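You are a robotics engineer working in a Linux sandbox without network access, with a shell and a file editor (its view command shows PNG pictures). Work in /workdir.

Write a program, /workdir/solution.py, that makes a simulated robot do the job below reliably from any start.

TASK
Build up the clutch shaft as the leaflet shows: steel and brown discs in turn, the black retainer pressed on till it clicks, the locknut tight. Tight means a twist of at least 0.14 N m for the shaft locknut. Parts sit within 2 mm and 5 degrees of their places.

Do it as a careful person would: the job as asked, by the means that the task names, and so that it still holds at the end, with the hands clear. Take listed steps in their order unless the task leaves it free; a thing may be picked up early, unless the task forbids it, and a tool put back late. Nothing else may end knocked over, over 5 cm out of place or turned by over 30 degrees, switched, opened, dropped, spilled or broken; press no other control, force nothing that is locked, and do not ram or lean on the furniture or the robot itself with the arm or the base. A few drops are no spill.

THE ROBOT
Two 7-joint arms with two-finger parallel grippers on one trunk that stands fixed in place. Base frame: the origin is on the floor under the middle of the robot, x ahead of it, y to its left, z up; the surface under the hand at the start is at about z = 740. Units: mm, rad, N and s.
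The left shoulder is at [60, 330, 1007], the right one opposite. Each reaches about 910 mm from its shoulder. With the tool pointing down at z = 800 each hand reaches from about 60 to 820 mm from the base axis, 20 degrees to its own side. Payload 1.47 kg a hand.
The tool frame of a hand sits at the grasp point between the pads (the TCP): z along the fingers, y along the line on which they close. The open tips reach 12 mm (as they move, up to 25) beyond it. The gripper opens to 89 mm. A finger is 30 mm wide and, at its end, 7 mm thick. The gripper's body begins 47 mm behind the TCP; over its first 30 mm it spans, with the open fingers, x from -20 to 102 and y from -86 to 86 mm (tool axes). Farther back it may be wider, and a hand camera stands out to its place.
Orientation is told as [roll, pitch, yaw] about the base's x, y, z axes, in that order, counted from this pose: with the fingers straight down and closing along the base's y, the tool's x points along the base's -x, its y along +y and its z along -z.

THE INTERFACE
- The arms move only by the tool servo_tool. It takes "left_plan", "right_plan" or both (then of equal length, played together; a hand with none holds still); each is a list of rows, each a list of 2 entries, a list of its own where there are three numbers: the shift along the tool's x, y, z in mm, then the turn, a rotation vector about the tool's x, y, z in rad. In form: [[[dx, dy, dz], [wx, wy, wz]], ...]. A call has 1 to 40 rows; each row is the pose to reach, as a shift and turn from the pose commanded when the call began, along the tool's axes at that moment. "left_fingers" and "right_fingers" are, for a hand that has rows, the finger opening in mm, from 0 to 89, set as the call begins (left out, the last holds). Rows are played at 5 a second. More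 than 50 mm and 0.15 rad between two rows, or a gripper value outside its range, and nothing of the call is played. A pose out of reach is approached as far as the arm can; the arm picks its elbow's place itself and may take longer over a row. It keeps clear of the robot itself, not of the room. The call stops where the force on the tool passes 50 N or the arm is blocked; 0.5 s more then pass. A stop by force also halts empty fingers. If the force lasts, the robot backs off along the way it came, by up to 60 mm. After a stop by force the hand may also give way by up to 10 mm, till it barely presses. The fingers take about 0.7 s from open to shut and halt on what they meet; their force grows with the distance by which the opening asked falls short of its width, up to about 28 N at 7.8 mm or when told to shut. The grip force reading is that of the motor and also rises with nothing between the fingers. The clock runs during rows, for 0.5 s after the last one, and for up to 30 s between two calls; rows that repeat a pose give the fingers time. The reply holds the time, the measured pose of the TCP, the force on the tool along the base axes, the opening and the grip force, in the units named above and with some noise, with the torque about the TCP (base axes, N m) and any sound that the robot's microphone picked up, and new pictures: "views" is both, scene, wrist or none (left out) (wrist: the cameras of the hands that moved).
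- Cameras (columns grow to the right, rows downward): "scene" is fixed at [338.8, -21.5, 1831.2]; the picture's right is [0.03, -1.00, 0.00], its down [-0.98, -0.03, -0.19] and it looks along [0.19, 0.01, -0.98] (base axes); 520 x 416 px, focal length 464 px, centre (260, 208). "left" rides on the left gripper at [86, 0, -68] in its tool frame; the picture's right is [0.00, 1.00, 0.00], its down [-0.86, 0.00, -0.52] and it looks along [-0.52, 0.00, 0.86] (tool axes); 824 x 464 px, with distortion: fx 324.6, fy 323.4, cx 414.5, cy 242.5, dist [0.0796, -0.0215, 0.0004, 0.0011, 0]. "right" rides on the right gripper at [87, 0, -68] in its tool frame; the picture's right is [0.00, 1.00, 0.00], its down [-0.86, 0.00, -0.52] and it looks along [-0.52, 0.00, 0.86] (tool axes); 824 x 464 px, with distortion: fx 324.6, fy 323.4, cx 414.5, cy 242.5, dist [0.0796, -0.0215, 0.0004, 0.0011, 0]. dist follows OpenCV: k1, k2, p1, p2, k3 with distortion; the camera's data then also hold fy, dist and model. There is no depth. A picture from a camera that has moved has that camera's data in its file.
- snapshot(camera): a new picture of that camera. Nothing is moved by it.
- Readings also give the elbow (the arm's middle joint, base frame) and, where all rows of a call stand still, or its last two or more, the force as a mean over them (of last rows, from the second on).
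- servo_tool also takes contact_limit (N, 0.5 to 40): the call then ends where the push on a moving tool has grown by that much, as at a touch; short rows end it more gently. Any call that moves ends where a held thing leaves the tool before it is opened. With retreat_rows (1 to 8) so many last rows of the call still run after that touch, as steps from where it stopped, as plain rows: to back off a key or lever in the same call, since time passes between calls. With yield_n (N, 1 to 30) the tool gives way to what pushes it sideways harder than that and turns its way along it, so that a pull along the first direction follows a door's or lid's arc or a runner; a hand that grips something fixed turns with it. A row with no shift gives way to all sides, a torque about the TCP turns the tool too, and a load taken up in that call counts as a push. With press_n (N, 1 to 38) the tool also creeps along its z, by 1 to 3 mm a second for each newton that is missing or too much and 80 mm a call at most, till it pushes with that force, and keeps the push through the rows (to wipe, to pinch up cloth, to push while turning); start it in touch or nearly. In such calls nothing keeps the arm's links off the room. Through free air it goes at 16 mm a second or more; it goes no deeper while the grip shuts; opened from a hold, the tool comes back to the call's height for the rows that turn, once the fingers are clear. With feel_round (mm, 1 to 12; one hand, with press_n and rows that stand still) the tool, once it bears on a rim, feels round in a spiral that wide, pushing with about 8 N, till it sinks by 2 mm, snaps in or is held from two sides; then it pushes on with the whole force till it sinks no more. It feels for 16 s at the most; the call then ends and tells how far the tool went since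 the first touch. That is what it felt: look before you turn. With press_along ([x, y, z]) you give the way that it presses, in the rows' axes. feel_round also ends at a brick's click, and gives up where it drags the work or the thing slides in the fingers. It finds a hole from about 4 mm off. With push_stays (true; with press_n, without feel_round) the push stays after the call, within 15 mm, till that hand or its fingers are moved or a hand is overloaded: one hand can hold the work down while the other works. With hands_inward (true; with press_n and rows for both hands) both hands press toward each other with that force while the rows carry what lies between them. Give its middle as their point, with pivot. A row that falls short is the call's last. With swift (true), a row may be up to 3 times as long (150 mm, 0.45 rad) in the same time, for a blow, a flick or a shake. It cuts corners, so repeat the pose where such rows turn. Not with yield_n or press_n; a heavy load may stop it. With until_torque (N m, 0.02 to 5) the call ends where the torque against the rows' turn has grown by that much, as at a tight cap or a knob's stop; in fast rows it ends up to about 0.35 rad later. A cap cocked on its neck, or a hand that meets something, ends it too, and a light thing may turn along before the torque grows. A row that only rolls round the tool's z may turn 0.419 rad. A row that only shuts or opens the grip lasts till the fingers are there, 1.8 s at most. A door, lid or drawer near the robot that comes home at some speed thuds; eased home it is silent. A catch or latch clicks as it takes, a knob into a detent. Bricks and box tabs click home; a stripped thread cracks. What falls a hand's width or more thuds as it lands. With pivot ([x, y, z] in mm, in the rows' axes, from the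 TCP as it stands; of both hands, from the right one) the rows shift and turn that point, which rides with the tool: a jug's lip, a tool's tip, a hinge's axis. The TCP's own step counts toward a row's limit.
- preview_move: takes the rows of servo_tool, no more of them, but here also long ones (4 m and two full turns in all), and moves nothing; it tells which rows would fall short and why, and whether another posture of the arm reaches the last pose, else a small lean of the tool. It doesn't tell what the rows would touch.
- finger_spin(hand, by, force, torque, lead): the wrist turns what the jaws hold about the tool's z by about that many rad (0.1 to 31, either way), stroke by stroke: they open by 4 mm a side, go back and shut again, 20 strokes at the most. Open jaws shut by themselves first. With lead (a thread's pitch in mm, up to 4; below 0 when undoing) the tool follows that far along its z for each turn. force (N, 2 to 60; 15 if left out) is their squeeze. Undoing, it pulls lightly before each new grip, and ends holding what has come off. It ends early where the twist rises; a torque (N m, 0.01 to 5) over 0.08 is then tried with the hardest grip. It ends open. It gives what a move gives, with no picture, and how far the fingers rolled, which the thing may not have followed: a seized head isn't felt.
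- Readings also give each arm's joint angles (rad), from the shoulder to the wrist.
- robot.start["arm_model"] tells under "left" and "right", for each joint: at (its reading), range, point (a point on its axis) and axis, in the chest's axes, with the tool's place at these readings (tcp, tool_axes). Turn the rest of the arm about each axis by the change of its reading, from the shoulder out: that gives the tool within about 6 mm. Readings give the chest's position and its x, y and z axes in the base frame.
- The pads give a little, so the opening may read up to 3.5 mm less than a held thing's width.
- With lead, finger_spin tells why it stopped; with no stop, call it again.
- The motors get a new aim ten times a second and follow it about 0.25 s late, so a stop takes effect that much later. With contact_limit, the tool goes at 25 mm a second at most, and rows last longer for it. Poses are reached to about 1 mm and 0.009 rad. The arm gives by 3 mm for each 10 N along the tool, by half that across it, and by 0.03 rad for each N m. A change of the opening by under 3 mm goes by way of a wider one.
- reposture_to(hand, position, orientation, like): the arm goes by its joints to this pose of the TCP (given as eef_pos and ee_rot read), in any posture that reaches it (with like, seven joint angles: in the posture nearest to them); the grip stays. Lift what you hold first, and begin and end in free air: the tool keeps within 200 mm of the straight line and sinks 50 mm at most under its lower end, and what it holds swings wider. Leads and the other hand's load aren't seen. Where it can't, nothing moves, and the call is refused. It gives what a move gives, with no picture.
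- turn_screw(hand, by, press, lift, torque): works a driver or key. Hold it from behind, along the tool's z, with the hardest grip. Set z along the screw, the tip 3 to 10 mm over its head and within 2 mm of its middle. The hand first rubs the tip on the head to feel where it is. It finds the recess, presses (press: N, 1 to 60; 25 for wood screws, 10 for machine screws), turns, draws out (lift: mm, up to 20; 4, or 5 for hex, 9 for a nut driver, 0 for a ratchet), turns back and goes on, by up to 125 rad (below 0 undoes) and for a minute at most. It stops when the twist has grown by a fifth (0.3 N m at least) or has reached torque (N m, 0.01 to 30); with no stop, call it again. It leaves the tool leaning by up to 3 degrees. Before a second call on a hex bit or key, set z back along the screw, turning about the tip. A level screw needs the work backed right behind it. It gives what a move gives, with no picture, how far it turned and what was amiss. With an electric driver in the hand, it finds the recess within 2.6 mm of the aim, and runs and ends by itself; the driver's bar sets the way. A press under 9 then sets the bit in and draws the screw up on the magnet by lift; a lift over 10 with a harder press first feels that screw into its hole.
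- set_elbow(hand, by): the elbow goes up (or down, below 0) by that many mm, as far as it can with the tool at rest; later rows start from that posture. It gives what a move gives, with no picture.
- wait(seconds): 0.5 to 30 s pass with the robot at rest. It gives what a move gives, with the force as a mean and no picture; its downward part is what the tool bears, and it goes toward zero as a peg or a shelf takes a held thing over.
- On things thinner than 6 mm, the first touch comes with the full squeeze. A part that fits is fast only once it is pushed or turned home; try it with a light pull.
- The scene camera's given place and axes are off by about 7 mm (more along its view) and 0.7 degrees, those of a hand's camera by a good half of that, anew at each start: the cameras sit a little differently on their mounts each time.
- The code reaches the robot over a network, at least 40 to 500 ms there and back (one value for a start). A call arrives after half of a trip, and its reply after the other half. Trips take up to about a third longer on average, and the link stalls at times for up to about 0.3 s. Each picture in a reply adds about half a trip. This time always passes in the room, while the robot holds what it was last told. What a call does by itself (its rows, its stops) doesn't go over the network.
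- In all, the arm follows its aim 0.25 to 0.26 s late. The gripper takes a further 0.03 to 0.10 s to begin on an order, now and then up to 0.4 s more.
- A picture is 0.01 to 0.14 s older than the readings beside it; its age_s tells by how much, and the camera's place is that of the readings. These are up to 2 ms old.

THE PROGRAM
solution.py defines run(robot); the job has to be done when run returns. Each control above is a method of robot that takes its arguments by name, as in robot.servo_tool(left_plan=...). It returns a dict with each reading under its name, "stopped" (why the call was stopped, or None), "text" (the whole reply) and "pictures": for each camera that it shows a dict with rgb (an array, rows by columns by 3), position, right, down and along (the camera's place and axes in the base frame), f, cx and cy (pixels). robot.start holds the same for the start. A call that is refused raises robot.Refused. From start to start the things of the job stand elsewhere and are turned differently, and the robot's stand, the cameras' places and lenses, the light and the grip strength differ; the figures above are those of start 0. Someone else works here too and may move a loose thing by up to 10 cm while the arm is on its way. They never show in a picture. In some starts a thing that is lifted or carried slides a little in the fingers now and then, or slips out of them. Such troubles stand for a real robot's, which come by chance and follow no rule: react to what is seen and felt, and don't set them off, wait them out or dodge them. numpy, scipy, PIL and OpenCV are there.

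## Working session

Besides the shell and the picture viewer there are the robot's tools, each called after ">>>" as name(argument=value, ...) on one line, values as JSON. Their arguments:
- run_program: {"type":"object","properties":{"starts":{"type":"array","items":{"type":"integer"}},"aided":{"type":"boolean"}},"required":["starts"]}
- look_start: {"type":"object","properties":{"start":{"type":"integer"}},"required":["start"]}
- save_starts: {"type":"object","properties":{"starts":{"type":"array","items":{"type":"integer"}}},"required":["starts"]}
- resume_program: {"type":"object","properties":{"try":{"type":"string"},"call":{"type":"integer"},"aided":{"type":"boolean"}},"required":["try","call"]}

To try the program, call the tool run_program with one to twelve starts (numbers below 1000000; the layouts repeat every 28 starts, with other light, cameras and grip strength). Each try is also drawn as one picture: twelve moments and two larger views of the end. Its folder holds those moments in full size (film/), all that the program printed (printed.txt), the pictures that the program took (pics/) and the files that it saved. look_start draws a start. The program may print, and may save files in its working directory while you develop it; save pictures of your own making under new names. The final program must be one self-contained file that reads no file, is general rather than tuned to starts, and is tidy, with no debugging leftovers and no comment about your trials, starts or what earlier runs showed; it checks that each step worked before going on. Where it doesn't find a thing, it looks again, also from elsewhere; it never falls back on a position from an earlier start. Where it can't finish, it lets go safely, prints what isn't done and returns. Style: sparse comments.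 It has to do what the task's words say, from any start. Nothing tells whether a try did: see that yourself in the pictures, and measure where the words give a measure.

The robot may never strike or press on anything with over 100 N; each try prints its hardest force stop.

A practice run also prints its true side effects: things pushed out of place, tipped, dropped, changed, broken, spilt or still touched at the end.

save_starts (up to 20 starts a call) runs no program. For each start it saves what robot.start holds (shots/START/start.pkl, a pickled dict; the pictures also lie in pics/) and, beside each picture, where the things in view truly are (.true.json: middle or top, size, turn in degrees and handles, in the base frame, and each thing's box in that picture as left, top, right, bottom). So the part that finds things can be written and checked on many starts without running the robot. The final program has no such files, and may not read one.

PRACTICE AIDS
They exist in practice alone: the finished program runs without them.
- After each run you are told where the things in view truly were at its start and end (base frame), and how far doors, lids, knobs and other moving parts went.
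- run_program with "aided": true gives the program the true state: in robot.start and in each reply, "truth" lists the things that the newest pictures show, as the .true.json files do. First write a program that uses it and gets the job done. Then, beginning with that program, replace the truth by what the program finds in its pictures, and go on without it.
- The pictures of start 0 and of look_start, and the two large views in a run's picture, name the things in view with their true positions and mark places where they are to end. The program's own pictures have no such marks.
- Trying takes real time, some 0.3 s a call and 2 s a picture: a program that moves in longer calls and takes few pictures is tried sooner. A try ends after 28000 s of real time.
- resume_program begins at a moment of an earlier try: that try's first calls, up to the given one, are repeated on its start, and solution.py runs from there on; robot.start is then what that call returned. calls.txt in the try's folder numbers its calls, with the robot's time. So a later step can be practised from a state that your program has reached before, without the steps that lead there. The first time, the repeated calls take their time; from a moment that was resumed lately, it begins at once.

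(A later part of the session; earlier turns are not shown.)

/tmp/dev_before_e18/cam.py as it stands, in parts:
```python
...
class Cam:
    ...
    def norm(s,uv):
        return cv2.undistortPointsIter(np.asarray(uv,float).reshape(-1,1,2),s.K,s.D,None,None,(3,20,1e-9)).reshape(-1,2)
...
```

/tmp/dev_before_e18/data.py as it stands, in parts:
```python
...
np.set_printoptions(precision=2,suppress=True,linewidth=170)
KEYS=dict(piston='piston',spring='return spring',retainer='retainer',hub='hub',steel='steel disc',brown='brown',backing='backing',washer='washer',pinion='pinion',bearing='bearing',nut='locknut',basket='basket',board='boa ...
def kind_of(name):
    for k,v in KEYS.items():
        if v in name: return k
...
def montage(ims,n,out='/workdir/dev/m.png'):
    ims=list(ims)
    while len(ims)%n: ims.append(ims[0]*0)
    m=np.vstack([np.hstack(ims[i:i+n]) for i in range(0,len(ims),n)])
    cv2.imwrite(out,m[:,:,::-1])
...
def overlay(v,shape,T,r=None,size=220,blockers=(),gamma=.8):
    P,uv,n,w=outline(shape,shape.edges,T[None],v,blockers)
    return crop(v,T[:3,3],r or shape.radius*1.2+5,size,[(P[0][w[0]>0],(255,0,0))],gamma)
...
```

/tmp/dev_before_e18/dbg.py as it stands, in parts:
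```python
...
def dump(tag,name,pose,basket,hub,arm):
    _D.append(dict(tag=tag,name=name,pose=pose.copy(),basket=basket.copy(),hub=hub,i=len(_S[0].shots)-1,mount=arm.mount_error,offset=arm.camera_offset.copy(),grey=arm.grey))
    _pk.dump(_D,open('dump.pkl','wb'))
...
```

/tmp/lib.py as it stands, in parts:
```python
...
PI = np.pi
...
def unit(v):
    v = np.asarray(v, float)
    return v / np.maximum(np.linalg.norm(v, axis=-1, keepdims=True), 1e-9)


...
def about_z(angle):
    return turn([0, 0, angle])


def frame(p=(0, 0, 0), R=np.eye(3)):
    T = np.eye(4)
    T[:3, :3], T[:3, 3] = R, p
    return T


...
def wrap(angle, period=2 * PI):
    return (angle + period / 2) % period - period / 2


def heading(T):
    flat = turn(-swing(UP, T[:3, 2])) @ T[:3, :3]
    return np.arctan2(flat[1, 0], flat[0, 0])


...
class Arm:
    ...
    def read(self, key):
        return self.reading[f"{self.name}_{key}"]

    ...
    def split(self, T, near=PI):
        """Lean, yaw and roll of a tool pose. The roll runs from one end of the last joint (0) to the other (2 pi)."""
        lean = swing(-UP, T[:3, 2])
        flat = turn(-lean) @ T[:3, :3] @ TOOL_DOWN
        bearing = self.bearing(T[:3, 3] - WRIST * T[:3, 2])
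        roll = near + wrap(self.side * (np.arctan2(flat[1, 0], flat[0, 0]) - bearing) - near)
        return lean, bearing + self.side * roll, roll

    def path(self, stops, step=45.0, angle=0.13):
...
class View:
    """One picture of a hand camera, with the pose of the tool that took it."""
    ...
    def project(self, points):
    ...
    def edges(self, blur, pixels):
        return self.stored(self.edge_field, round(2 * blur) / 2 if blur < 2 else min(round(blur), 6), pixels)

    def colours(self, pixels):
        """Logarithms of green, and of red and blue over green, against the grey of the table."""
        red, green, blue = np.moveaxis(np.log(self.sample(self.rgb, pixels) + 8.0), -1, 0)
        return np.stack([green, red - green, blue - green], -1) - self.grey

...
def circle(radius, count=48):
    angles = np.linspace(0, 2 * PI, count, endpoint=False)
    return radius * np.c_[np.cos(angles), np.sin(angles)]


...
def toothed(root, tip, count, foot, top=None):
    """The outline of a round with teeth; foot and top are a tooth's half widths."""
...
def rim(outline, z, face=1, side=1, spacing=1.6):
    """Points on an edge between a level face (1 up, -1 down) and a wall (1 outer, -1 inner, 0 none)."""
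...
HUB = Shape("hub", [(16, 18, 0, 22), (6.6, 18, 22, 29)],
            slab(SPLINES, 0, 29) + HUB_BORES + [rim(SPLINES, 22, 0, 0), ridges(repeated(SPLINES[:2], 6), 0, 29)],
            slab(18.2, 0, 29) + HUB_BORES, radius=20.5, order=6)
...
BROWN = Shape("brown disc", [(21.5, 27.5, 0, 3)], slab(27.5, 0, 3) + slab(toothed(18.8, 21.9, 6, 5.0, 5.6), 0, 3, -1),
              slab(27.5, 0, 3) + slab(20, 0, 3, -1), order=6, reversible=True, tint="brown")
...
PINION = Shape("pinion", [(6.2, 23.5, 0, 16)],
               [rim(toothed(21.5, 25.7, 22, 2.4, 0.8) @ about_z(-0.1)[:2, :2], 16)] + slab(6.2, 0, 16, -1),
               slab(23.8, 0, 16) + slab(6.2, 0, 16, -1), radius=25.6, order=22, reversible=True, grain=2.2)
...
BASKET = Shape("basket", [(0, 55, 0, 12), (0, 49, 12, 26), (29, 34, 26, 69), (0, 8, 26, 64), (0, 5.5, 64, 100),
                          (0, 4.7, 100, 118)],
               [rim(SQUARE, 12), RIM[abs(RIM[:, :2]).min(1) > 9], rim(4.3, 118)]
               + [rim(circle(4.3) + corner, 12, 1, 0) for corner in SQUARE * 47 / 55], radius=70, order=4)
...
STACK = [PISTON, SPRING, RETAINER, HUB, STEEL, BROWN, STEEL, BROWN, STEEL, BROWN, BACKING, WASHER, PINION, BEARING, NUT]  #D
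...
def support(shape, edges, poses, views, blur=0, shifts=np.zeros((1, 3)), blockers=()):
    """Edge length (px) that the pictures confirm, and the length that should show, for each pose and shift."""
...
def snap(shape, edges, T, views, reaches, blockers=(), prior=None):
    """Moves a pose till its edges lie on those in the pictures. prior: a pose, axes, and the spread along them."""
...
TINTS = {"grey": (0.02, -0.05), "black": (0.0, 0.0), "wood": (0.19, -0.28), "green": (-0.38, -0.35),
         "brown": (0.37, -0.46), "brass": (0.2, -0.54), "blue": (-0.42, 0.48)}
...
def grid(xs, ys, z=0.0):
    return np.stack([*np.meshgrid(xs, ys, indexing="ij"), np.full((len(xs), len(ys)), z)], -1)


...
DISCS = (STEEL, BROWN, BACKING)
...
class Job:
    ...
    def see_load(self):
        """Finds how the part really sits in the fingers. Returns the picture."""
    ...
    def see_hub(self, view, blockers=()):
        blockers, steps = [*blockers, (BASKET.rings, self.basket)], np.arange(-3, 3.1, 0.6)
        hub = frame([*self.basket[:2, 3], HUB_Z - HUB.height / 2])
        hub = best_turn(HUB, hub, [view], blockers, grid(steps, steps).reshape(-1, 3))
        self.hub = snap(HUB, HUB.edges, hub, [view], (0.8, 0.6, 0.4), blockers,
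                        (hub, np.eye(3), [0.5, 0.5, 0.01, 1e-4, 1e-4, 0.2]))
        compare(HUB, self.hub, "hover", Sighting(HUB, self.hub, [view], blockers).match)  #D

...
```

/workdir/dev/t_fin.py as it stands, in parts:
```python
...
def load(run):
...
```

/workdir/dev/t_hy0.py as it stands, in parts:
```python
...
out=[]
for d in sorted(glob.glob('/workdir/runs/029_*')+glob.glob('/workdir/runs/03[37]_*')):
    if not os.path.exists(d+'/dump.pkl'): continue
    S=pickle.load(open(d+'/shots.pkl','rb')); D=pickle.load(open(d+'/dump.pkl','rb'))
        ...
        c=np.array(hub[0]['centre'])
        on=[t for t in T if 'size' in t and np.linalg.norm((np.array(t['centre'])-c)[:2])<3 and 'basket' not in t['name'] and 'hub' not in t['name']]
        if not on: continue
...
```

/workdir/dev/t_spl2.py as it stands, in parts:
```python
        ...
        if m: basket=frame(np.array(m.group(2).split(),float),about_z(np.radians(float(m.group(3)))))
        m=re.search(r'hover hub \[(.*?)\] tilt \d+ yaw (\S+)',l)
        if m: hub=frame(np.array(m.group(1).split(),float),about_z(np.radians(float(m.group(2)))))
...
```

```bash
cd /workdir/dev; python - <<'EOF'
import pickle,numpy as np
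S=pickle.load(open('/workdir/runs/037_start88/shots.pkl','rb'))
for i,x in enumerate(S):
    h=[t for t in x['truth'] or [] if 'hub' in t['name'] and t['centre'][2]==809]
    if h and x['read'][x['cam']+'_grip_width']>85:
        ray=np.array(h[0]['centre'])-x['pic']['position']; print(i,round(np.linalg.norm(ray)),round(ray@x['pic']['along']/np.linalg.norm(ray),2),[(t['name'][:8],t['centre'][2]) for t in x['truth'] if 'size' in t and np.linalg.norm((np.array(t['centre'])-h[0]['centre'])[:2])<3])
EOF
```

```text
36 228 0.1 [('clutch p', 793.0), ('green re', 800.0), ('splined ', 809.0), ('black sp', 811.0)]
37 227 0.43 [('clutch p', 793.0), ('green re', 800.0), ('splined ', 809.0), ('black sp', 811.0)]
41 333 -0.11 [('clutch p', 793.0), ('green re', 800.0), ('splined ', 809.0), ('lugged s', 794.0), ('black sp', 811.0)]
42 355 0.31 [('clutch p', 793.0), ('green re', 800.0), ('splined ', 809.0), ('lugged s', 794.0), ('black sp', 811.0)]
49 185 0.95 [('clutch p', 793.0), ('green re', 800.0), ('splined ', 809.0), ('lugged s', 794.0), ('brown si', 797.0), ('black sp', 811.0), ('clutch b', 811.0)]
50 184 0.94 [('clutch p', 793.0), ('green re', 800.0), ('splined ', 809.0), ('lugged s', 794.0), ('brown si', 797.0), ('black sp', 811.0), ('clutch b', 811.0)]
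51 184 0.95 [('clutch p', 793.0), ('green re', 800.0), ('splined ', 809.0), ('lugged s', 794.0), ('brown si', 797.0), ('black sp', 811.0), ('clutch b', 811.0)]
52 184 0.95 [('clutch p', 793.0), ('green re', 800.0), ('splined ', 809.0), ('lugged s', 794.0), ('brown si', 797.0), ('black sp', 811.0), ('clutch b', 811.0)]
53 333 -0.13 [('clutch p', 793.0), ('green re', 800.0), ('splined ', 809.0), ('lugged s', 794.0), ('brown si', 797.0), ('black sp', 811.0)]
54 438 0.72 [('clutch p', 793.0), ('green re', 800.0), ('splined ', 809.0), ('lugged s', 794.0), ('brown si', 797.0), ('black sp', 811.0)]
59 228 0.09 [('clutch p', 793.0), ('green re', 800.0), ('splined ', 809.0), ('lugged s', 794.0), ('lugged s', 800.0), ('brown si', 797.0), ('black sp', 811.0)]
60 227 0.43 [('clutch p', 793.0), ('green re', 800.0), ('splined ', 809.0), ('lugged s', 794.0), ('lugged s', 800.0), ('brown si', 797.0), ('black sp', 811.0)]
65 184 0.94 [('clutch p', 793.0), ('green re', 800.0), ('splined ', 809.0), ('lugged s', 794.0), ('brown si', 803.0), ('lugged s', 800.0), ('brown si', 797.0), ('black sp', 811.0), ('clutch b', 811.0)]
66 185 0.94 [('clutch p', 793.0), ('green re', 800.0), ('splined ', 809.0), ('lugged s', 794.0), ('brown si', 803.0), ('lugged s', 800.0), ('brown si', 797.0), ('black sp', 811.0), ('clutch b', 811.0)]
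67 183 0.94 [('clutch p', 793.0), ('green re', 800.0), ('splined ', 809.0), ('lugged s', 794.0), ('brown si', 803.0), ('lugged s', 800.0), ('brown si', 797.0), ('black sp', 811.0), ('clutch b', 811.0)]
68 184 0.94 [('clutch p', 793.0), ('green re', 800.0), ('splined ', 809.0), ('lugged s', 794.0), ('brown si', 803.0), ('lugged s', 800.0), ('brown si', 797.0), ('black sp', 811.0), ('clutch b', 811.0)]
69 185 0.94 [('clutch p', 793.0), ('green re', 800.0), ('splined ', 809.0), ('lugged s', 794.0), ('brown si', 803.0), ('lugged s', 800.0), ('brown si', 797.0), ('black sp', 811.0), ('clutch b', 811.0)]
70 261 0.88 [('clutch p', 793.0), ('green re', 800.0), ('splined ', 809.0), ('lugged s', 794.0), ('brown si', 803.0), ('lugged s', 800.0), ('brown si', 797.0), ('black sp', 811.0)]
71 180 0.45 [('clutch p', 793.0), ('green re', 800.0), ('splined ', 809.0), ('lugged s', 794.0), ('brown si', 803.0), ('lugged s', 800.0), ('brown si', 797.0), ('black sp', 811.0)]
75 254 0.81 [('clutch p', 793.0), ('green re', 800.0), ('splined ', 809.0), ('lugged s', 806.0), ('lugged s', 794.0), ('brown si', 803.0), ('lugged s', 800.0), ('brown si', 797.0), ('black sp', 811.0)]
76 205 0.53 [('clutch p', 793.0), ('green re', 800.0), ('splined ', 809.0), ('lugged s', 806.0), ('lugged s', 794.0), ('brown si', 803.0), ('lugged s', 800.0), ('brown si', 797.0), ('black sp', 811.0)]
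82 184 0.94 [('clutch p', 793.0), ('green re', 800.0), ('splined ', 809.0), ('lugged s', 806.0), ('brown si', 809.0), ('lugged s', 794.0), ('brown si', 803.0), ('lugged s', 800.0), ('brown si', 797.0), ('black sp', 811.0), ('clutch b', 811.0)]
83 290 0.26 [('clutch p', 793.0), ('green re', 800.0), ('splined ', 809.0), ('lugged s', 806.0), ('brown si', 809.0), ('lugged s', 794.0), ('brown si', 803.0), ('lugged s', 800.0), ('brown si', 797.0), ('black sp', 811.0)]
84 209 -0.06 [('clutch p', 793.0), ('green re', 800.0), ('splined ', 809.0), ('lugged s', 806.0), ('brown si', 809.0), ('lugged s', 794.0), ('brown si', 803.0), ('lugged s', 800.0), ('brown si', 797.0), ('black sp', 811.0)]
90 168 0.51 [('clutch p', 793.0), ('green re', 800.0), ('splined ', 809.0), ('lugged s', 806.0), ('brown si', 809.0), ('lugged s', 794.0), ('brown si', 803.0), ('lugged s', 800.0), ('brown si', 797.0), ('thick ba', 814.0), ('black sp', 811.0), ('clutch b', 811.0)]
91 131 0.72 [('clutch p', 793.0), ('green re', 800.0), ('splined ', 809.0), ('lugged s', 806.0), ('brown si', 809.0), ('lugged s', 794.0), ('brown si', 803.0), ('lugged s', 800.0), ('brown si', 797.0), ('thick ba', 814.0), ('black sp', 811.0), ('clutch b', 811.0)]
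94 314 0.56 [('clutch p', 793.0), ('green re', 800.0), ('splined ', 809.0), ('lugged s', 806.0), ('brown si', 809.0), ('lugged s', 794.0), ('brown si', 803.0), ('lugged s', 800.0), ('brown si', 797.0), ('thick ba', 814.0), ('brass th', 825.0), ('black sp', 811.0)]
95 256 0.3 [('clutch p', 793.0), ('green re', 800.0), ('splined ', 809.0), ('lugged s', 806.0), ('brown si', 809.0), ('lugged s', 794.0), ('brown si', 803.0), ('lugged s', 800.0), ('brown si', 797.0), ('thick ba', 814.0), ('brass th', 825.0), ('black sp', 811.0)]
98 158 0.53 [('clutch p', 793.0), ('green re', 800.0), ('splined ', 809.0), ('lugged s', 806.0), ('brown si', 809.0), ('lugged s', 794.0), ('brown si', 803.0), ('lugged s', 800.0), ('brown si', 797.0), ('thick ba', 814.0), ('brass th', 825.0), ('clutch p', 834.0), ('black sp', 811.0), ('clutch b', 811.0)]
99 211 0.73 [('clutch p', 793.0), ('green re', 800.0), ('splined ', 809.0), ('lugged s', 806.0), ('brown si', 809.0), ('lugged s', 794.0), ('brown si', 803.0), ('lugged s', 800.0), ('brown si', 797.0), ('thick ba', 814.0), ('brass th', 825.0), ('clutch p', 834.0), ('black sp', 811.0)]
102 351 0.19 [('clutch p', 793.0), ('green re', 800.0), ('splined ', 809.0), ('lugged s', 806.0), ('brown si', 809.0), ('lugged s', 794.0), ('brown si', 803.0), ('lugged s', 800.0), ('brown si', 797.0), ('thick ba', 814.0), ('brass th', 825.0), ('clutch p', 834.0), ('blue sea', 847.0), ('black sp', 811.0)]
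103 230 -0.16 [('clutch p', 793.0), ('green re', 800.0), ('splined ', 809.0), ('lugged s', 806.0), ('brown si', 809.0), ('lugged s', 794.0), ('brown si', 803.0), ('lugged s', 800.0), ('brown si', 797.0), ('thick ba', 814.0), ('brass th', 825.0), ('clutch p', 834.0), ('blue sea', 847.0), ('black sp', 811.0)]
```

```bash
cd /workdir/dev; sed -i "s#'basket' not in t\['name'\] and#'basket' not in t['name'] and 'retainer' not in t['name'] and 'spring' not in t['name'] and#" t_hy0.py; python t_hy0.py
cat > t_hy.py <<'EOF'
from data import *
SET=pickle.load(open('/tmp/hubset.pkl','rb')); rng=np.random.default_rng(0)
def view(e,blur):
    p=dict(e['pic']); im=cv2.imdecode(p['rgb'],1); p['rgb']=cv2.GaussianBlur(im,(0,0),blur) if blur else im
    return View(p,89,e['mount'],e['offset']+rng.normal(0,.3,3),e['grey'])
def old(e,v):
    job=Job.__new__(Job); job.basket=e['basket']; job.see_hub(v); return job.hub
def evaluate(fs,blurs=(0,1.0)):
    for blur in blurs:
        errs={f.__name__:[] for f in fs}
        for e in SET:
            v=view(e,blur)
            for f in fs: errs[f.__name__].append(np.degrees(wrap(heading(f(e,v))-np.radians(e['hub']['yaw']),PI/3)))
        for k,x in errs.items():
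            x=np.array(x); print(blur,k,'mean %.2f sd %.2f max %.1f  >2: %d of %d'%(x.mean(),x.std(),abs(x).max(),(abs(x)>2).sum(),len(x)),np.sort(abs(x))[-6:].round(1))
if __name__=='__main__': evaluate([old])
EOF
time python t_hy.py
```

```text
/workdir/runs/029_start57 0
/workdir/runs/029_start61 0
/workdir/runs/029_start68 0
/workdir/runs/029_start71 0
/workdir/runs/033_start59 14
/workdir/runs/033_start60 0
/workdir/runs/033_start78 12
/workdir/runs/033_start83 9
/workdir/runs/037_start62 13
/workdir/runs/037_start76 9
/workdir/runs/037_start77 6
/workdir/runs/037_start88 10
73 {'name': 'splined hub', 'centre': [555.0, 80.0, 809.0], 'size': [41.0, 38.0, 29.0], 'yaw': 90.0, 'tilt': 0, 'foot_top_z': [794.0, 823.0]}Traceback (most recent call last):
  File "/workdir/dev/t_hy.py", line 16, in <module>
    if __name__=='__main__': evaluate([old])
                             ~~~~~~~~^^^^^^^
  File "/workdir/dev/t_hy.py", line 13, in evaluate
    for f in fs: errs[f.__name__].append(np.degrees(wrap(heading(f(e,v))-np.radians(e['hub']['yaw']),PI/3)))
                                                                 ~^^^^^
  File "/workdir/dev/t_hy.py", line 7, in old
    job=Job.__new__(Job); job.basket=e['basket']; job.see_hub(v); return job.hub
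                                                  ~~~~~~~~~~~^^^
  File "/tmp/lib.py", line 1693, in see_hub
    compare(HUB, self.hub, "hover", Sighting(HUB, self.hub, [view], blockers).match)  #D
    ^^^^^^^
NameError: name 'compare' is not defined. Did you mean: 'compile'?

real	0m0.359s
user	0m0.507s
sys	0m0.056s
```

```bash
cd /workdir/dev; sed -i "s#^SET=#import data; data.compare=compare=lambda *a:None\nSET=#" t_hy.py
cat > t_hy1.py <<'EOF'
from t_fin import *
import pickle
out=pickle.load(open('/tmp/hubset.pkl','rb'))[:73]
END={119:(556,-20,-31),120:(556,-20,-89),121:(555,-20,154),122:(556,-20,-30),123:(556,31,149),125:(555,30,-29),126:(556,-119,-151),128:(554,-19,89),129:(555,80,91),130:(556,-20,-149),131:(556,-120,29),135:(555,-20,91),136:(556,81,93),137:(556,-119,29),138:(555,30,-90),140:(556,-20,151)}
for s,(x,y,yaw) in END.items():
    run=glob.glob(f'/workdir/runs/0*_start{s}')[-1].split('/')[-1]; P,cal=load(run); c=np.array([x,y,809.])
    near=[p for p in P if abs(np.linalg.norm(c-p[2]['position'])-185)<4 and unit(c-p[2]['position'])@p[2]['along']>0.92]
    n,h,j=near[-1]; j=dict(j); j['rgb']=cv2.imencode('.png',np.ascontiguousarray(j['rgb']))[1]
    out.append(dict(run=run,i=n,pic=j,mount=cal[h][0],offset=np.zeros(3),grey=cal[h][1],basket=frame([x,y,811]),hub=dict(yaw=yaw,centre=c))); print(run,n,len(near),end='; ')
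pickle.dump(out,open('/tmp/hubset.pkl','wb'))
EOF
python t_hy1.py; time python t_hy.py
```

```text
038_start119 748 19; 038_start120 803 20; 038_start121 875 25; 038_start122 818 18; 039_start123 768 18; 039_start125 804 16; 039_start126 846 17; 039_start128 896 20; 040_start129 947 18; 040_start130 740 18; 040_start131 725 20; 040_start135 847 17; 041_start136 735 16; 041_start137 1006 28; 041_start138 801 15; 041_start140 806 20; 0 old mean -0.16 sd 3.43 max 30.0  >2: 8 of 89 [ 2.1  2.1  2.2  2.4  3.4 30. ]
1.0 old mean -0.98 sd 3.47 max 29.7  >2: 25 of 89 [ 2.5  2.8  2.8  2.8  4.7 29.7]
real	0m14.612s
user	0m13.605s
sys	0m1.474s
```

```bash
cd /workdir/dev; python - <<'EOF'
s=open('t_hy1.py').read()
s=s.replace("    n,h,j=near[-1]","""    def brown(p):
        v=View(p[2],89,cal[p[1]][0],0,cal[p[1]][1]); col=v.colours(v.project(c+np.c_[circle(24.5,24),np.ones(24)])); return (np.linalg.norm(col[:,1:]-TINTS['brown'],axis=1)<.22).mean()>.55
    near=[p for p in near if brown(p)]
    n,h,j=near[-1]""")
open('t_hy1.py','w').write(s)
EOF
python t_hy1.py
cat > t_hy2.py <<'EOF'
from t_hy import *
def curve(e,v,blur,edges=None,span=7):
    T=old(e,v); bl=[(BASKET.rings,e['basket'])]
    ang=np.radians(np.arange(-span,span+.1,.5)); st=np.arange(-1,1.1,.25)
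    poses=np.array([T@frame(R=about_z(a)) for a in ang])
    f,_=support(HUB,HUB.edges if edges is None else edges,poses,[v],blur,grid(st,st).reshape(-1,3),bl)
    return T,ang,f.max(1)
def mk(blur,edges=None,name='',w=1.5):
    def f(e,v):
        T,ang,y=curve(e,v,blur,edges); y=cv2.GaussianBlur(y[None],(0,0),w/.5,borderType=cv2.BORDER_REPLICATE)[0]
        return T@frame(R=about_z(ang[y.argmax()]))
    f.__name__=f'scan{blur}{name}w{w}'; return f
TOP=HUB.edges[HUB.edges[:,2]>14]
if __name__=='__main__': evaluate([old,mk(0),mk(0.6),mk(0,TOP,'top'),mk(.6,TOP,'top'),mk(0,TOP,'top',2.5)])
EOF
time python t_hy2.py
```

```text
038_start119 709 10; 038_start120 760 12; 038_start121 770 16; 038_start122 774 12; 039_start123 711 13; 039_start125 758 11; 039_start126 727 11; 039_start128 847 11; 040_start129 909 10; 040_start130 687 13; 040_start131 725 16; 040_start135 799 11; 041_start136 683 10; 041_start137 960 23; 041_start138 760 8; 041_start140 766 13; 0 old mean -0.51 sd 1.19 max 3.1  >2: 7 of 89 [2.1 2.1 2.2 2.4 2.4 3.1]
0 scan0w1.5 mean -0.16 sd 0.42 max 1.1  >2: 0 of 89 [0.9 0.9 1.  1.  1.1 1.1]
0 scan0.6w1.5 mean -0.15 sd 0.42 max 1.1  >2: 0 of 89 [0.9 0.9 1.  1.  1.1 1.1]
0 scan0topw1.5 mean -0.11 sd 0.41 max 1.1  >2: 0 of 89 [0.7 0.7 0.8 0.9 1.  1.1]
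0 scan0.6topw1.5 mean -0.11 sd 0.39 max 1.1  >2: 0 of 89 [0.7 0.7 0.8 0.9 1.  1.1]
0 scan0topw2.5 mean -0.07 sd 0.42 max 1.1  >2: 0 of 89 [0.7 0.8 0.8 0.9 1.  1.1]
1.0 old mean -0.48 sd 1.63 max 2.8  >2: 24 of 89 [2.4 2.4 2.5 2.5 2.6 2.8]
1.0 scan0w1.5 mean -0.13 sd 0.44 max 1.1  >2: 0 of 89 [0.8 0.8 0.9 0.9 0.9 1.1]
1.0 scan0.6w1.5 mean -0.09 sd 0.46 max 0.9  >2: 0 of 89 [0.8 0.8 0.8 0.9 0.9 0.9]
1.0 scan0topw1.5 mean -0.13 sd 0.46 max 1.4  >2: 0 of 89 [0.8 0.8 0.9 0.9 1.1 1.4]
1.0 scan0.6topw1.5 mean -0.11 sd 0.43 max 1.4  >2: 0 of 89 [0.8 0.8 0.8 0.8 0.9 1.4]
1.0 scan0topw2.5 mean -0.08 sd 0.45 max 1.4  >2: 0 of 89 [0.8 0.8 0.8 0.8 1.1 1.4]
real	0m44.081s
user	0m43.959s
sys	0m2.508s
```

```bash
cd /workdir/dev; cat > t_hy3.py <<'EOF'
from data import *
import data; data.compare=data.dump=data.log=lambda *a:None
from types import SimpleNamespace as NS
def scan(shape,T,v,bl=(),blur=0.4,span=7,w=1.5):
    ang=np.radians(np.arange(-span,span+.1,.5)); st=np.arange(-1,1.1,.25)
    f,_=support(shape,shape.edges,np.array([T@frame(R=about_z(a)) for a in ang]),[v],blur,grid(st,st).reshape(-1,3),bl)
    y=cv2.GaussianBlur(f.max(1)[None],(0,0),w/.5,borderType=cv2.BORDER_REPLICATE)[0]
    return T@frame(R=about_z(ang[y.argmax()]))
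R={}
def add(k,T,t,shape): R.setdefault(k,[]).append(np.degrees(wrap(heading(T)-np.radians(t['yaw']),2*PI/shape.order)))
for d in sorted(glob.glob('/workdir/runs/029_*')+glob.glob('/workdir/runs/03[37]_*')):
    if not os.path.exists(d+'/dump.pkl'): continue
    S=pickle.load(open(d+'/shots.pkl','rb')); D=pickle.load(open(d+'/dump.pkl','rb'))
    for e in D:
        if e['i']>=len(S): continue
        x=S[e['i']]; shape=[s for s in STACK if s.name==e['name']][0]
        if not shape.order: continue
        for blur in (0,1):
            p=dict(x['pic']); im=cv2.imdecode(p['rgb'],1); p['rgb']=cv2.GaussianBlur(im,(0,0),blur) if blur else im
            v=View(p,x['read'][x['cam']+'_grip_width'],e['mount'],e['offset'],e['grey']); guess=v.tool@e['pose']
            ts=[t for t in x['truth'] or [] if kind_of(t['name'])==kind_of(shape.name.replace('spring','return spring')) and 'size' in t and np.linalg.norm(t['centre']-guess[:3,3])<9]
            if not ts: continue
            t=min(ts,key=lambda t:np.linalg.norm(t['centre']-guess[:3,3]))
            if e['tag']=='close':
                bl=[(BASKET.rings[3:],e['basket'])]
                T=snap(shape,shape.edges,guess,[v],(0.7,0.5,0.4),bl,(guess,v.tool[:3,:3],[1,1,.05,.01,.01,.01]))
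            else:
                job=Job.__new__(Job); job.load=NS(shape=shape,pose=e['pose'].copy(),arm=NS(look=lambda:v)); job.basket=e['basket']; job.hub=e['hub']; job.see_load(); T=v.tool@job.load.pose; bl=()
                if shape in DISCS:
                    h=[t for t in x['truth'] if 'hub' in t['name']]
                    b2=[(shape.rings,T)]; job.see_hub(v,b2); add((blur,'hover hub','old'),job.hub,h[0],HUB); add((blur,'hover hub','scan'),scan(HUB,job.hub,v,b2+[(BASKET.rings,job.basket)]),h[0],HUB)
            add((blur,e['tag']+' '+shape.name,'old'),T,t,shape); add((blur,e['tag']+' '+shape.name,'scan'),scan(shape,T,v,bl,span=8 if shape is PINION else 7),t,shape)
for k in sorted(R):
    x=np.array(R[k]); print(k,'mean %.2f sd %.2f n %d'%(x.mean(),x.std(),len(x)),np.sort(abs(x))[-4:].round(1))
EOF
time python t_hy3.py
```

```text
(0, 'close backing disc', 'old') mean 0.28 sd 0.55 n 31 [1.  1.  1.  1.3]
(0, 'close backing disc', 'scan') mean 0.17 sd 0.40 n 31 [0.7 0.8 0.8 0.8]
(0, 'close brown disc', 'old') mean 0.90 sd 2.06 n 97 [6.6 6.7 6.7 7.1]
(0, 'close brown disc', 'scan') mean 0.16 sd 0.49 n 97 [1.2 1.4 1.5 1.6]
(0, 'close steel disc', 'old') mean 0.11 sd 0.50 n 81 [1.  1.  1.  1.2]
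(0, 'close steel disc', 'scan') mean 0.07 sd 0.37 n 81 [0.7 0.7 1.  1. ]
(0, 'hand backing disc', 'old') mean 0.28 sd 0.46 n 11 [0.6 0.6 0.7 0.9]
(0, 'hand backing disc', 'scan') mean 0.01 sd 0.45 n 11 [0.6 0.7 0.7 0.7]
(0, 'hand brown disc', 'old') mean 0.72 sd 2.11 n 34 [4.8 5.1 6.5 6.9]
(0, 'hand brown disc', 'scan') mean -0.03 sd 0.45 n 34 [0.8 0.8 0.8 1. ]
(0, 'hand hub', 'old') mean -0.75 sd 0.78 n 17 [1.3 1.6 2.  2.7]
(0, 'hand hub', 'scan') mean -0.48 sd 0.78 n 17 [0.6 0.8 1.1 3.2]
(0, 'hand locknut', 'old') mean -0.69 sd 8.95 n 13 [ 1.5  3.4 21.3 24.1]
(0, 'hand locknut', 'scan') mean -2.23 sd 7.94 n 13 [ 2.5 10.4 14.3 23.6]
(0, 'hand pinion', 'old') mean 0.29 sd 0.47 n 12 [0.3 0.4 0.5 1.7]
(0, 'hand pinion', 'scan') mean 0.21 sd 0.38 n 12 [0.3 0.4 0.5 1.2]
(0, 'hand steel disc', 'old') mean 0.22 sd 0.65 n 34 [1.  1.  1.1 1.2]
(0, 'hand steel disc', 'scan') mean 0.08 sd 0.38 n 34 [0.6 0.6 0.7 0.7]
(0, 'hover hub', 'old') mean -0.02 sd 1.15 n 79 [2.5 2.7 3.1 3.4]
(0, 'hover hub', 'scan') mean 0.03 sd 0.47 n 79 [0.9 0.9 1.  1.5]
(1, 'close backing disc', 'old') mean 0.27 sd 0.53 n 31 [0.9 1.  1.  1.2]
(1, 'close backing disc', 'scan') mean 0.19 sd 0.43 n 31 [0.7 0.7 0.8 1.2]
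(1, 'close brown disc', 'old') mean 0.92 sd 2.06 n 97 [6.6 6.6 6.7 7.2]
(1, 'close brown disc', 'scan') mean 0.13 sd 0.53 n 97 [1.2 1.6 1.6 1.8]
(1, 'close steel disc', 'old') mean 0.12 sd 0.43 n 81 [0.8 0.9 0.9 1.2]
(1, 'close steel disc', 'scan') mean 0.05 sd 0.40 n 81 [0.7 0.8 0.9 0.9]
(1, 'hand backing disc', 'old') mean 0.26 sd 0.57 n 11 [0.7 0.7 0.8 1.3]
(1, 'hand backing disc', 'scan') mean -0.01 sd 0.38 n 11 [0.3 0.4 0.5 0.9]
(1, 'hand brown disc', 'old') mean 0.52 sd 2.27 n 34 [4.8 5.5 6.6 7. ]
(1, 'hand brown disc', 'scan') mean -0.13 sd 0.51 n 34 [1.  1.  1.  1.2]
(1, 'hand hub', 'old') mean -0.67 sd 0.91 n 17 [1.1 1.9 2.2 3. ]
(1, 'hand hub', 'scan') mean -0.52 sd 0.84 n 17 [0.7 0.7 1.  3.5]
(1, 'hand locknut', 'old') mean 0.97 sd 10.23 n 13 [ 1.6 17.5 21.5 24.5]
(1, 'hand locknut', 'scan') mean -0.45 sd 8.37 n 13 [ 2.3 10.5 14.5 24. ]
(1, 'hand pinion', 'old') mean 0.32 sd 0.46 n 12 [0.3 0.5 0.5 1.7]
(1, 'hand pinion', 'scan') mean 0.24 sd 0.35 n 12 [0.3 0.3 0.5 1.2]
(1, 'hand steel disc', 'old') mean 0.31 sd 0.63 n 34 [1.1 1.1 1.2 1.3]
(1, 'hand steel disc', 'scan') mean 0.08 sd 0.39 n 34 [0.7 0.7 0.7 0.8]
(1, 'hover hub', 'old') mean -0.16 sd 1.47 n 79 [2.8 3.  3.2 3.5]
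(1, 'hover hub', 'scan') mean 0.05 sd 0.54 n 79 [1.  1.1 1.5 1.8]
real	1m10.457s
user	1m11.754s
sys	0m0.915s
```

```bash
cd /workdir/dev; cat > t_hy4.py <<'EOF'
from t_hy2 import *
import data; data.compare=data.dump=data.log=lambda *a:None
# hub spline widths
items=[]
for e in SET[::4]:
    v=view(e,0); T=mk(.4)(e,v); items.append((v,T,[(BASKET.rings,e['basket'])]))
st=np.arange(-.6,.7,.3); sh=grid(st,st).reshape(-1,3)
def flanks(out,z,side,mid):
    E=rim(out,z,1,side,spacing=.4); rad=unit(E[:,:2]); E=E[abs((E[:,3:5]*rad).sum(1))>.6]; return E-np.eye(9)[2]*mid
print('hub rows foot, cols top',np.arange(1.7,3.6,.3))
for foot in np.arange(1.7,3.9,.3):
    print(round(foot,1),[round(float(np.mean([(lambda f,x:f.max()/x.max())(*support(HUB,flanks(toothed(17.9,20.3,6,foot,top),29,1,14.5),T[None],[v],0,sh,bl)) for v,T,bl in items])),2) for top in np.arange(1.7,3.6,.3)])
items=[]
for d in sorted(glob.glob('/workdir/runs/03[37]_*')):
    S=pickle.load(open(d+'/shots.pkl','rb')); D=pickle.load(open(d+'/dump.pkl','rb'))
    for e in D:
        if e['tag']!='hand' or 'brown' not in e['name']: continue
        x=S[e['i']]; p=dict(x['pic']); p['rgb']=cv2.imdecode(p['rgb'],1); v=View(p,x['read'][x['cam']+'_grip_width'],e['mount'],e['offset'],e['grey'])
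        from types import SimpleNamespace as NS
        job=Job.__new__(Job); job.load=NS(shape=BROWN,pose=e['pose'].copy(),arm=NS(look=lambda:v)); job.basket=e['basket']; job.hub=e['hub']; job.see_load(); T=v.tool@job.load.pose
        t=min([t for t in x['truth'] if 'brown' in t['name']],key=lambda t:np.linalg.norm(t['centre']-T[:3,3]))
        T=T@frame(R=about_z(wrap(np.radians(t['yaw'])-heading(T),PI/3))); items.append((v,T,()))
print('brown',np.arange(3.5,7,.4))
for foot in np.arange(3.1,6.4,.4):
    print(round(foot,1),[round(float(np.mean([(lambda f,x:f.max()/x.max())(*support(BROWN,flanks(toothed(18.8,21.9,6,foot,top),3,-1,1.5),T[None],[v],0,sh,bl)) for v,T,bl in items])),2) for top in np.arange(3.5,7,.4)])
montage([overlay(v,BROWN,T,size=420) for v,T,_ in items[:18:3]],3)
EOF
time python t_hy4.py
```

```text
hub rows foot, cols top [1.7 2.  2.3 2.6 2.9 3.2 3.5]
1.7 [0.02, 0.06, 0.07, 0.07, 0.06, 0.04, -0.01]
2.0 [0.11, 0.13, 0.16, 0.18, 0.17, 0.14, 0.08]
2.3 [0.18, 0.22, 0.29, 0.32, 0.3, 0.25, 0.17]
2.6 [0.26, 0.33, 0.39, 0.42, 0.41, 0.34, 0.24]
2.9 [0.32, 0.39, 0.44, 0.49, 0.47, 0.38, 0.25]
3.2 [0.37, 0.42, 0.47, 0.49, 0.45, 0.39, 0.24]
3.5 [0.37, 0.41, 0.45, 0.46, 0.42, 0.32, 0.24]
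3.8 [0.37, 0.4, 0.43, 0.41, 0.38, 0.29, 0.22]
brown [3.5 3.9 4.3 4.7 5.1 5.5 5.9 6.3 6.7]
3.1 [-0.06, -0.06, -0.04, -0.04, -0.02, -0.02, -0.04, -0.09, -0.1]
3.5 [-0.04, -0.06, -0.07, -0.04, -0.02, -0.02, -0.07, -0.09, -0.1]
3.9 [-0.04, -0.03, -0.02, -0.01, 0.01, -0.02, -0.05, -0.08, -0.09]
4.3 [0.01, 0.03, 0.07, 0.07, 0.06, 0.02, -0.02, -0.03, -0.06]
4.7 [0.12, 0.13, 0.15, 0.18, 0.14, 0.09, 0.05, 0.04, -0.03]
5.1 [0.2, 0.23, 0.26, 0.23, 0.2, 0.16, 0.19, 0.1, 0.01]
5.5 [0.26, 0.28, 0.29, 0.28, 0.24, 0.27, 0.28, 0.19, 0.02]
5.9 [0.3, 0.31, 0.3, 0.28, 0.3, 0.34, 0.32, 0.19, 0.07]
6.3 [0.27, 0.29, 0.29, 0.3, 0.33, 0.38, 0.31, 0.17, 0.07]
real	0m8.571s
user	0m8.192s
sys	0m0.638s
```

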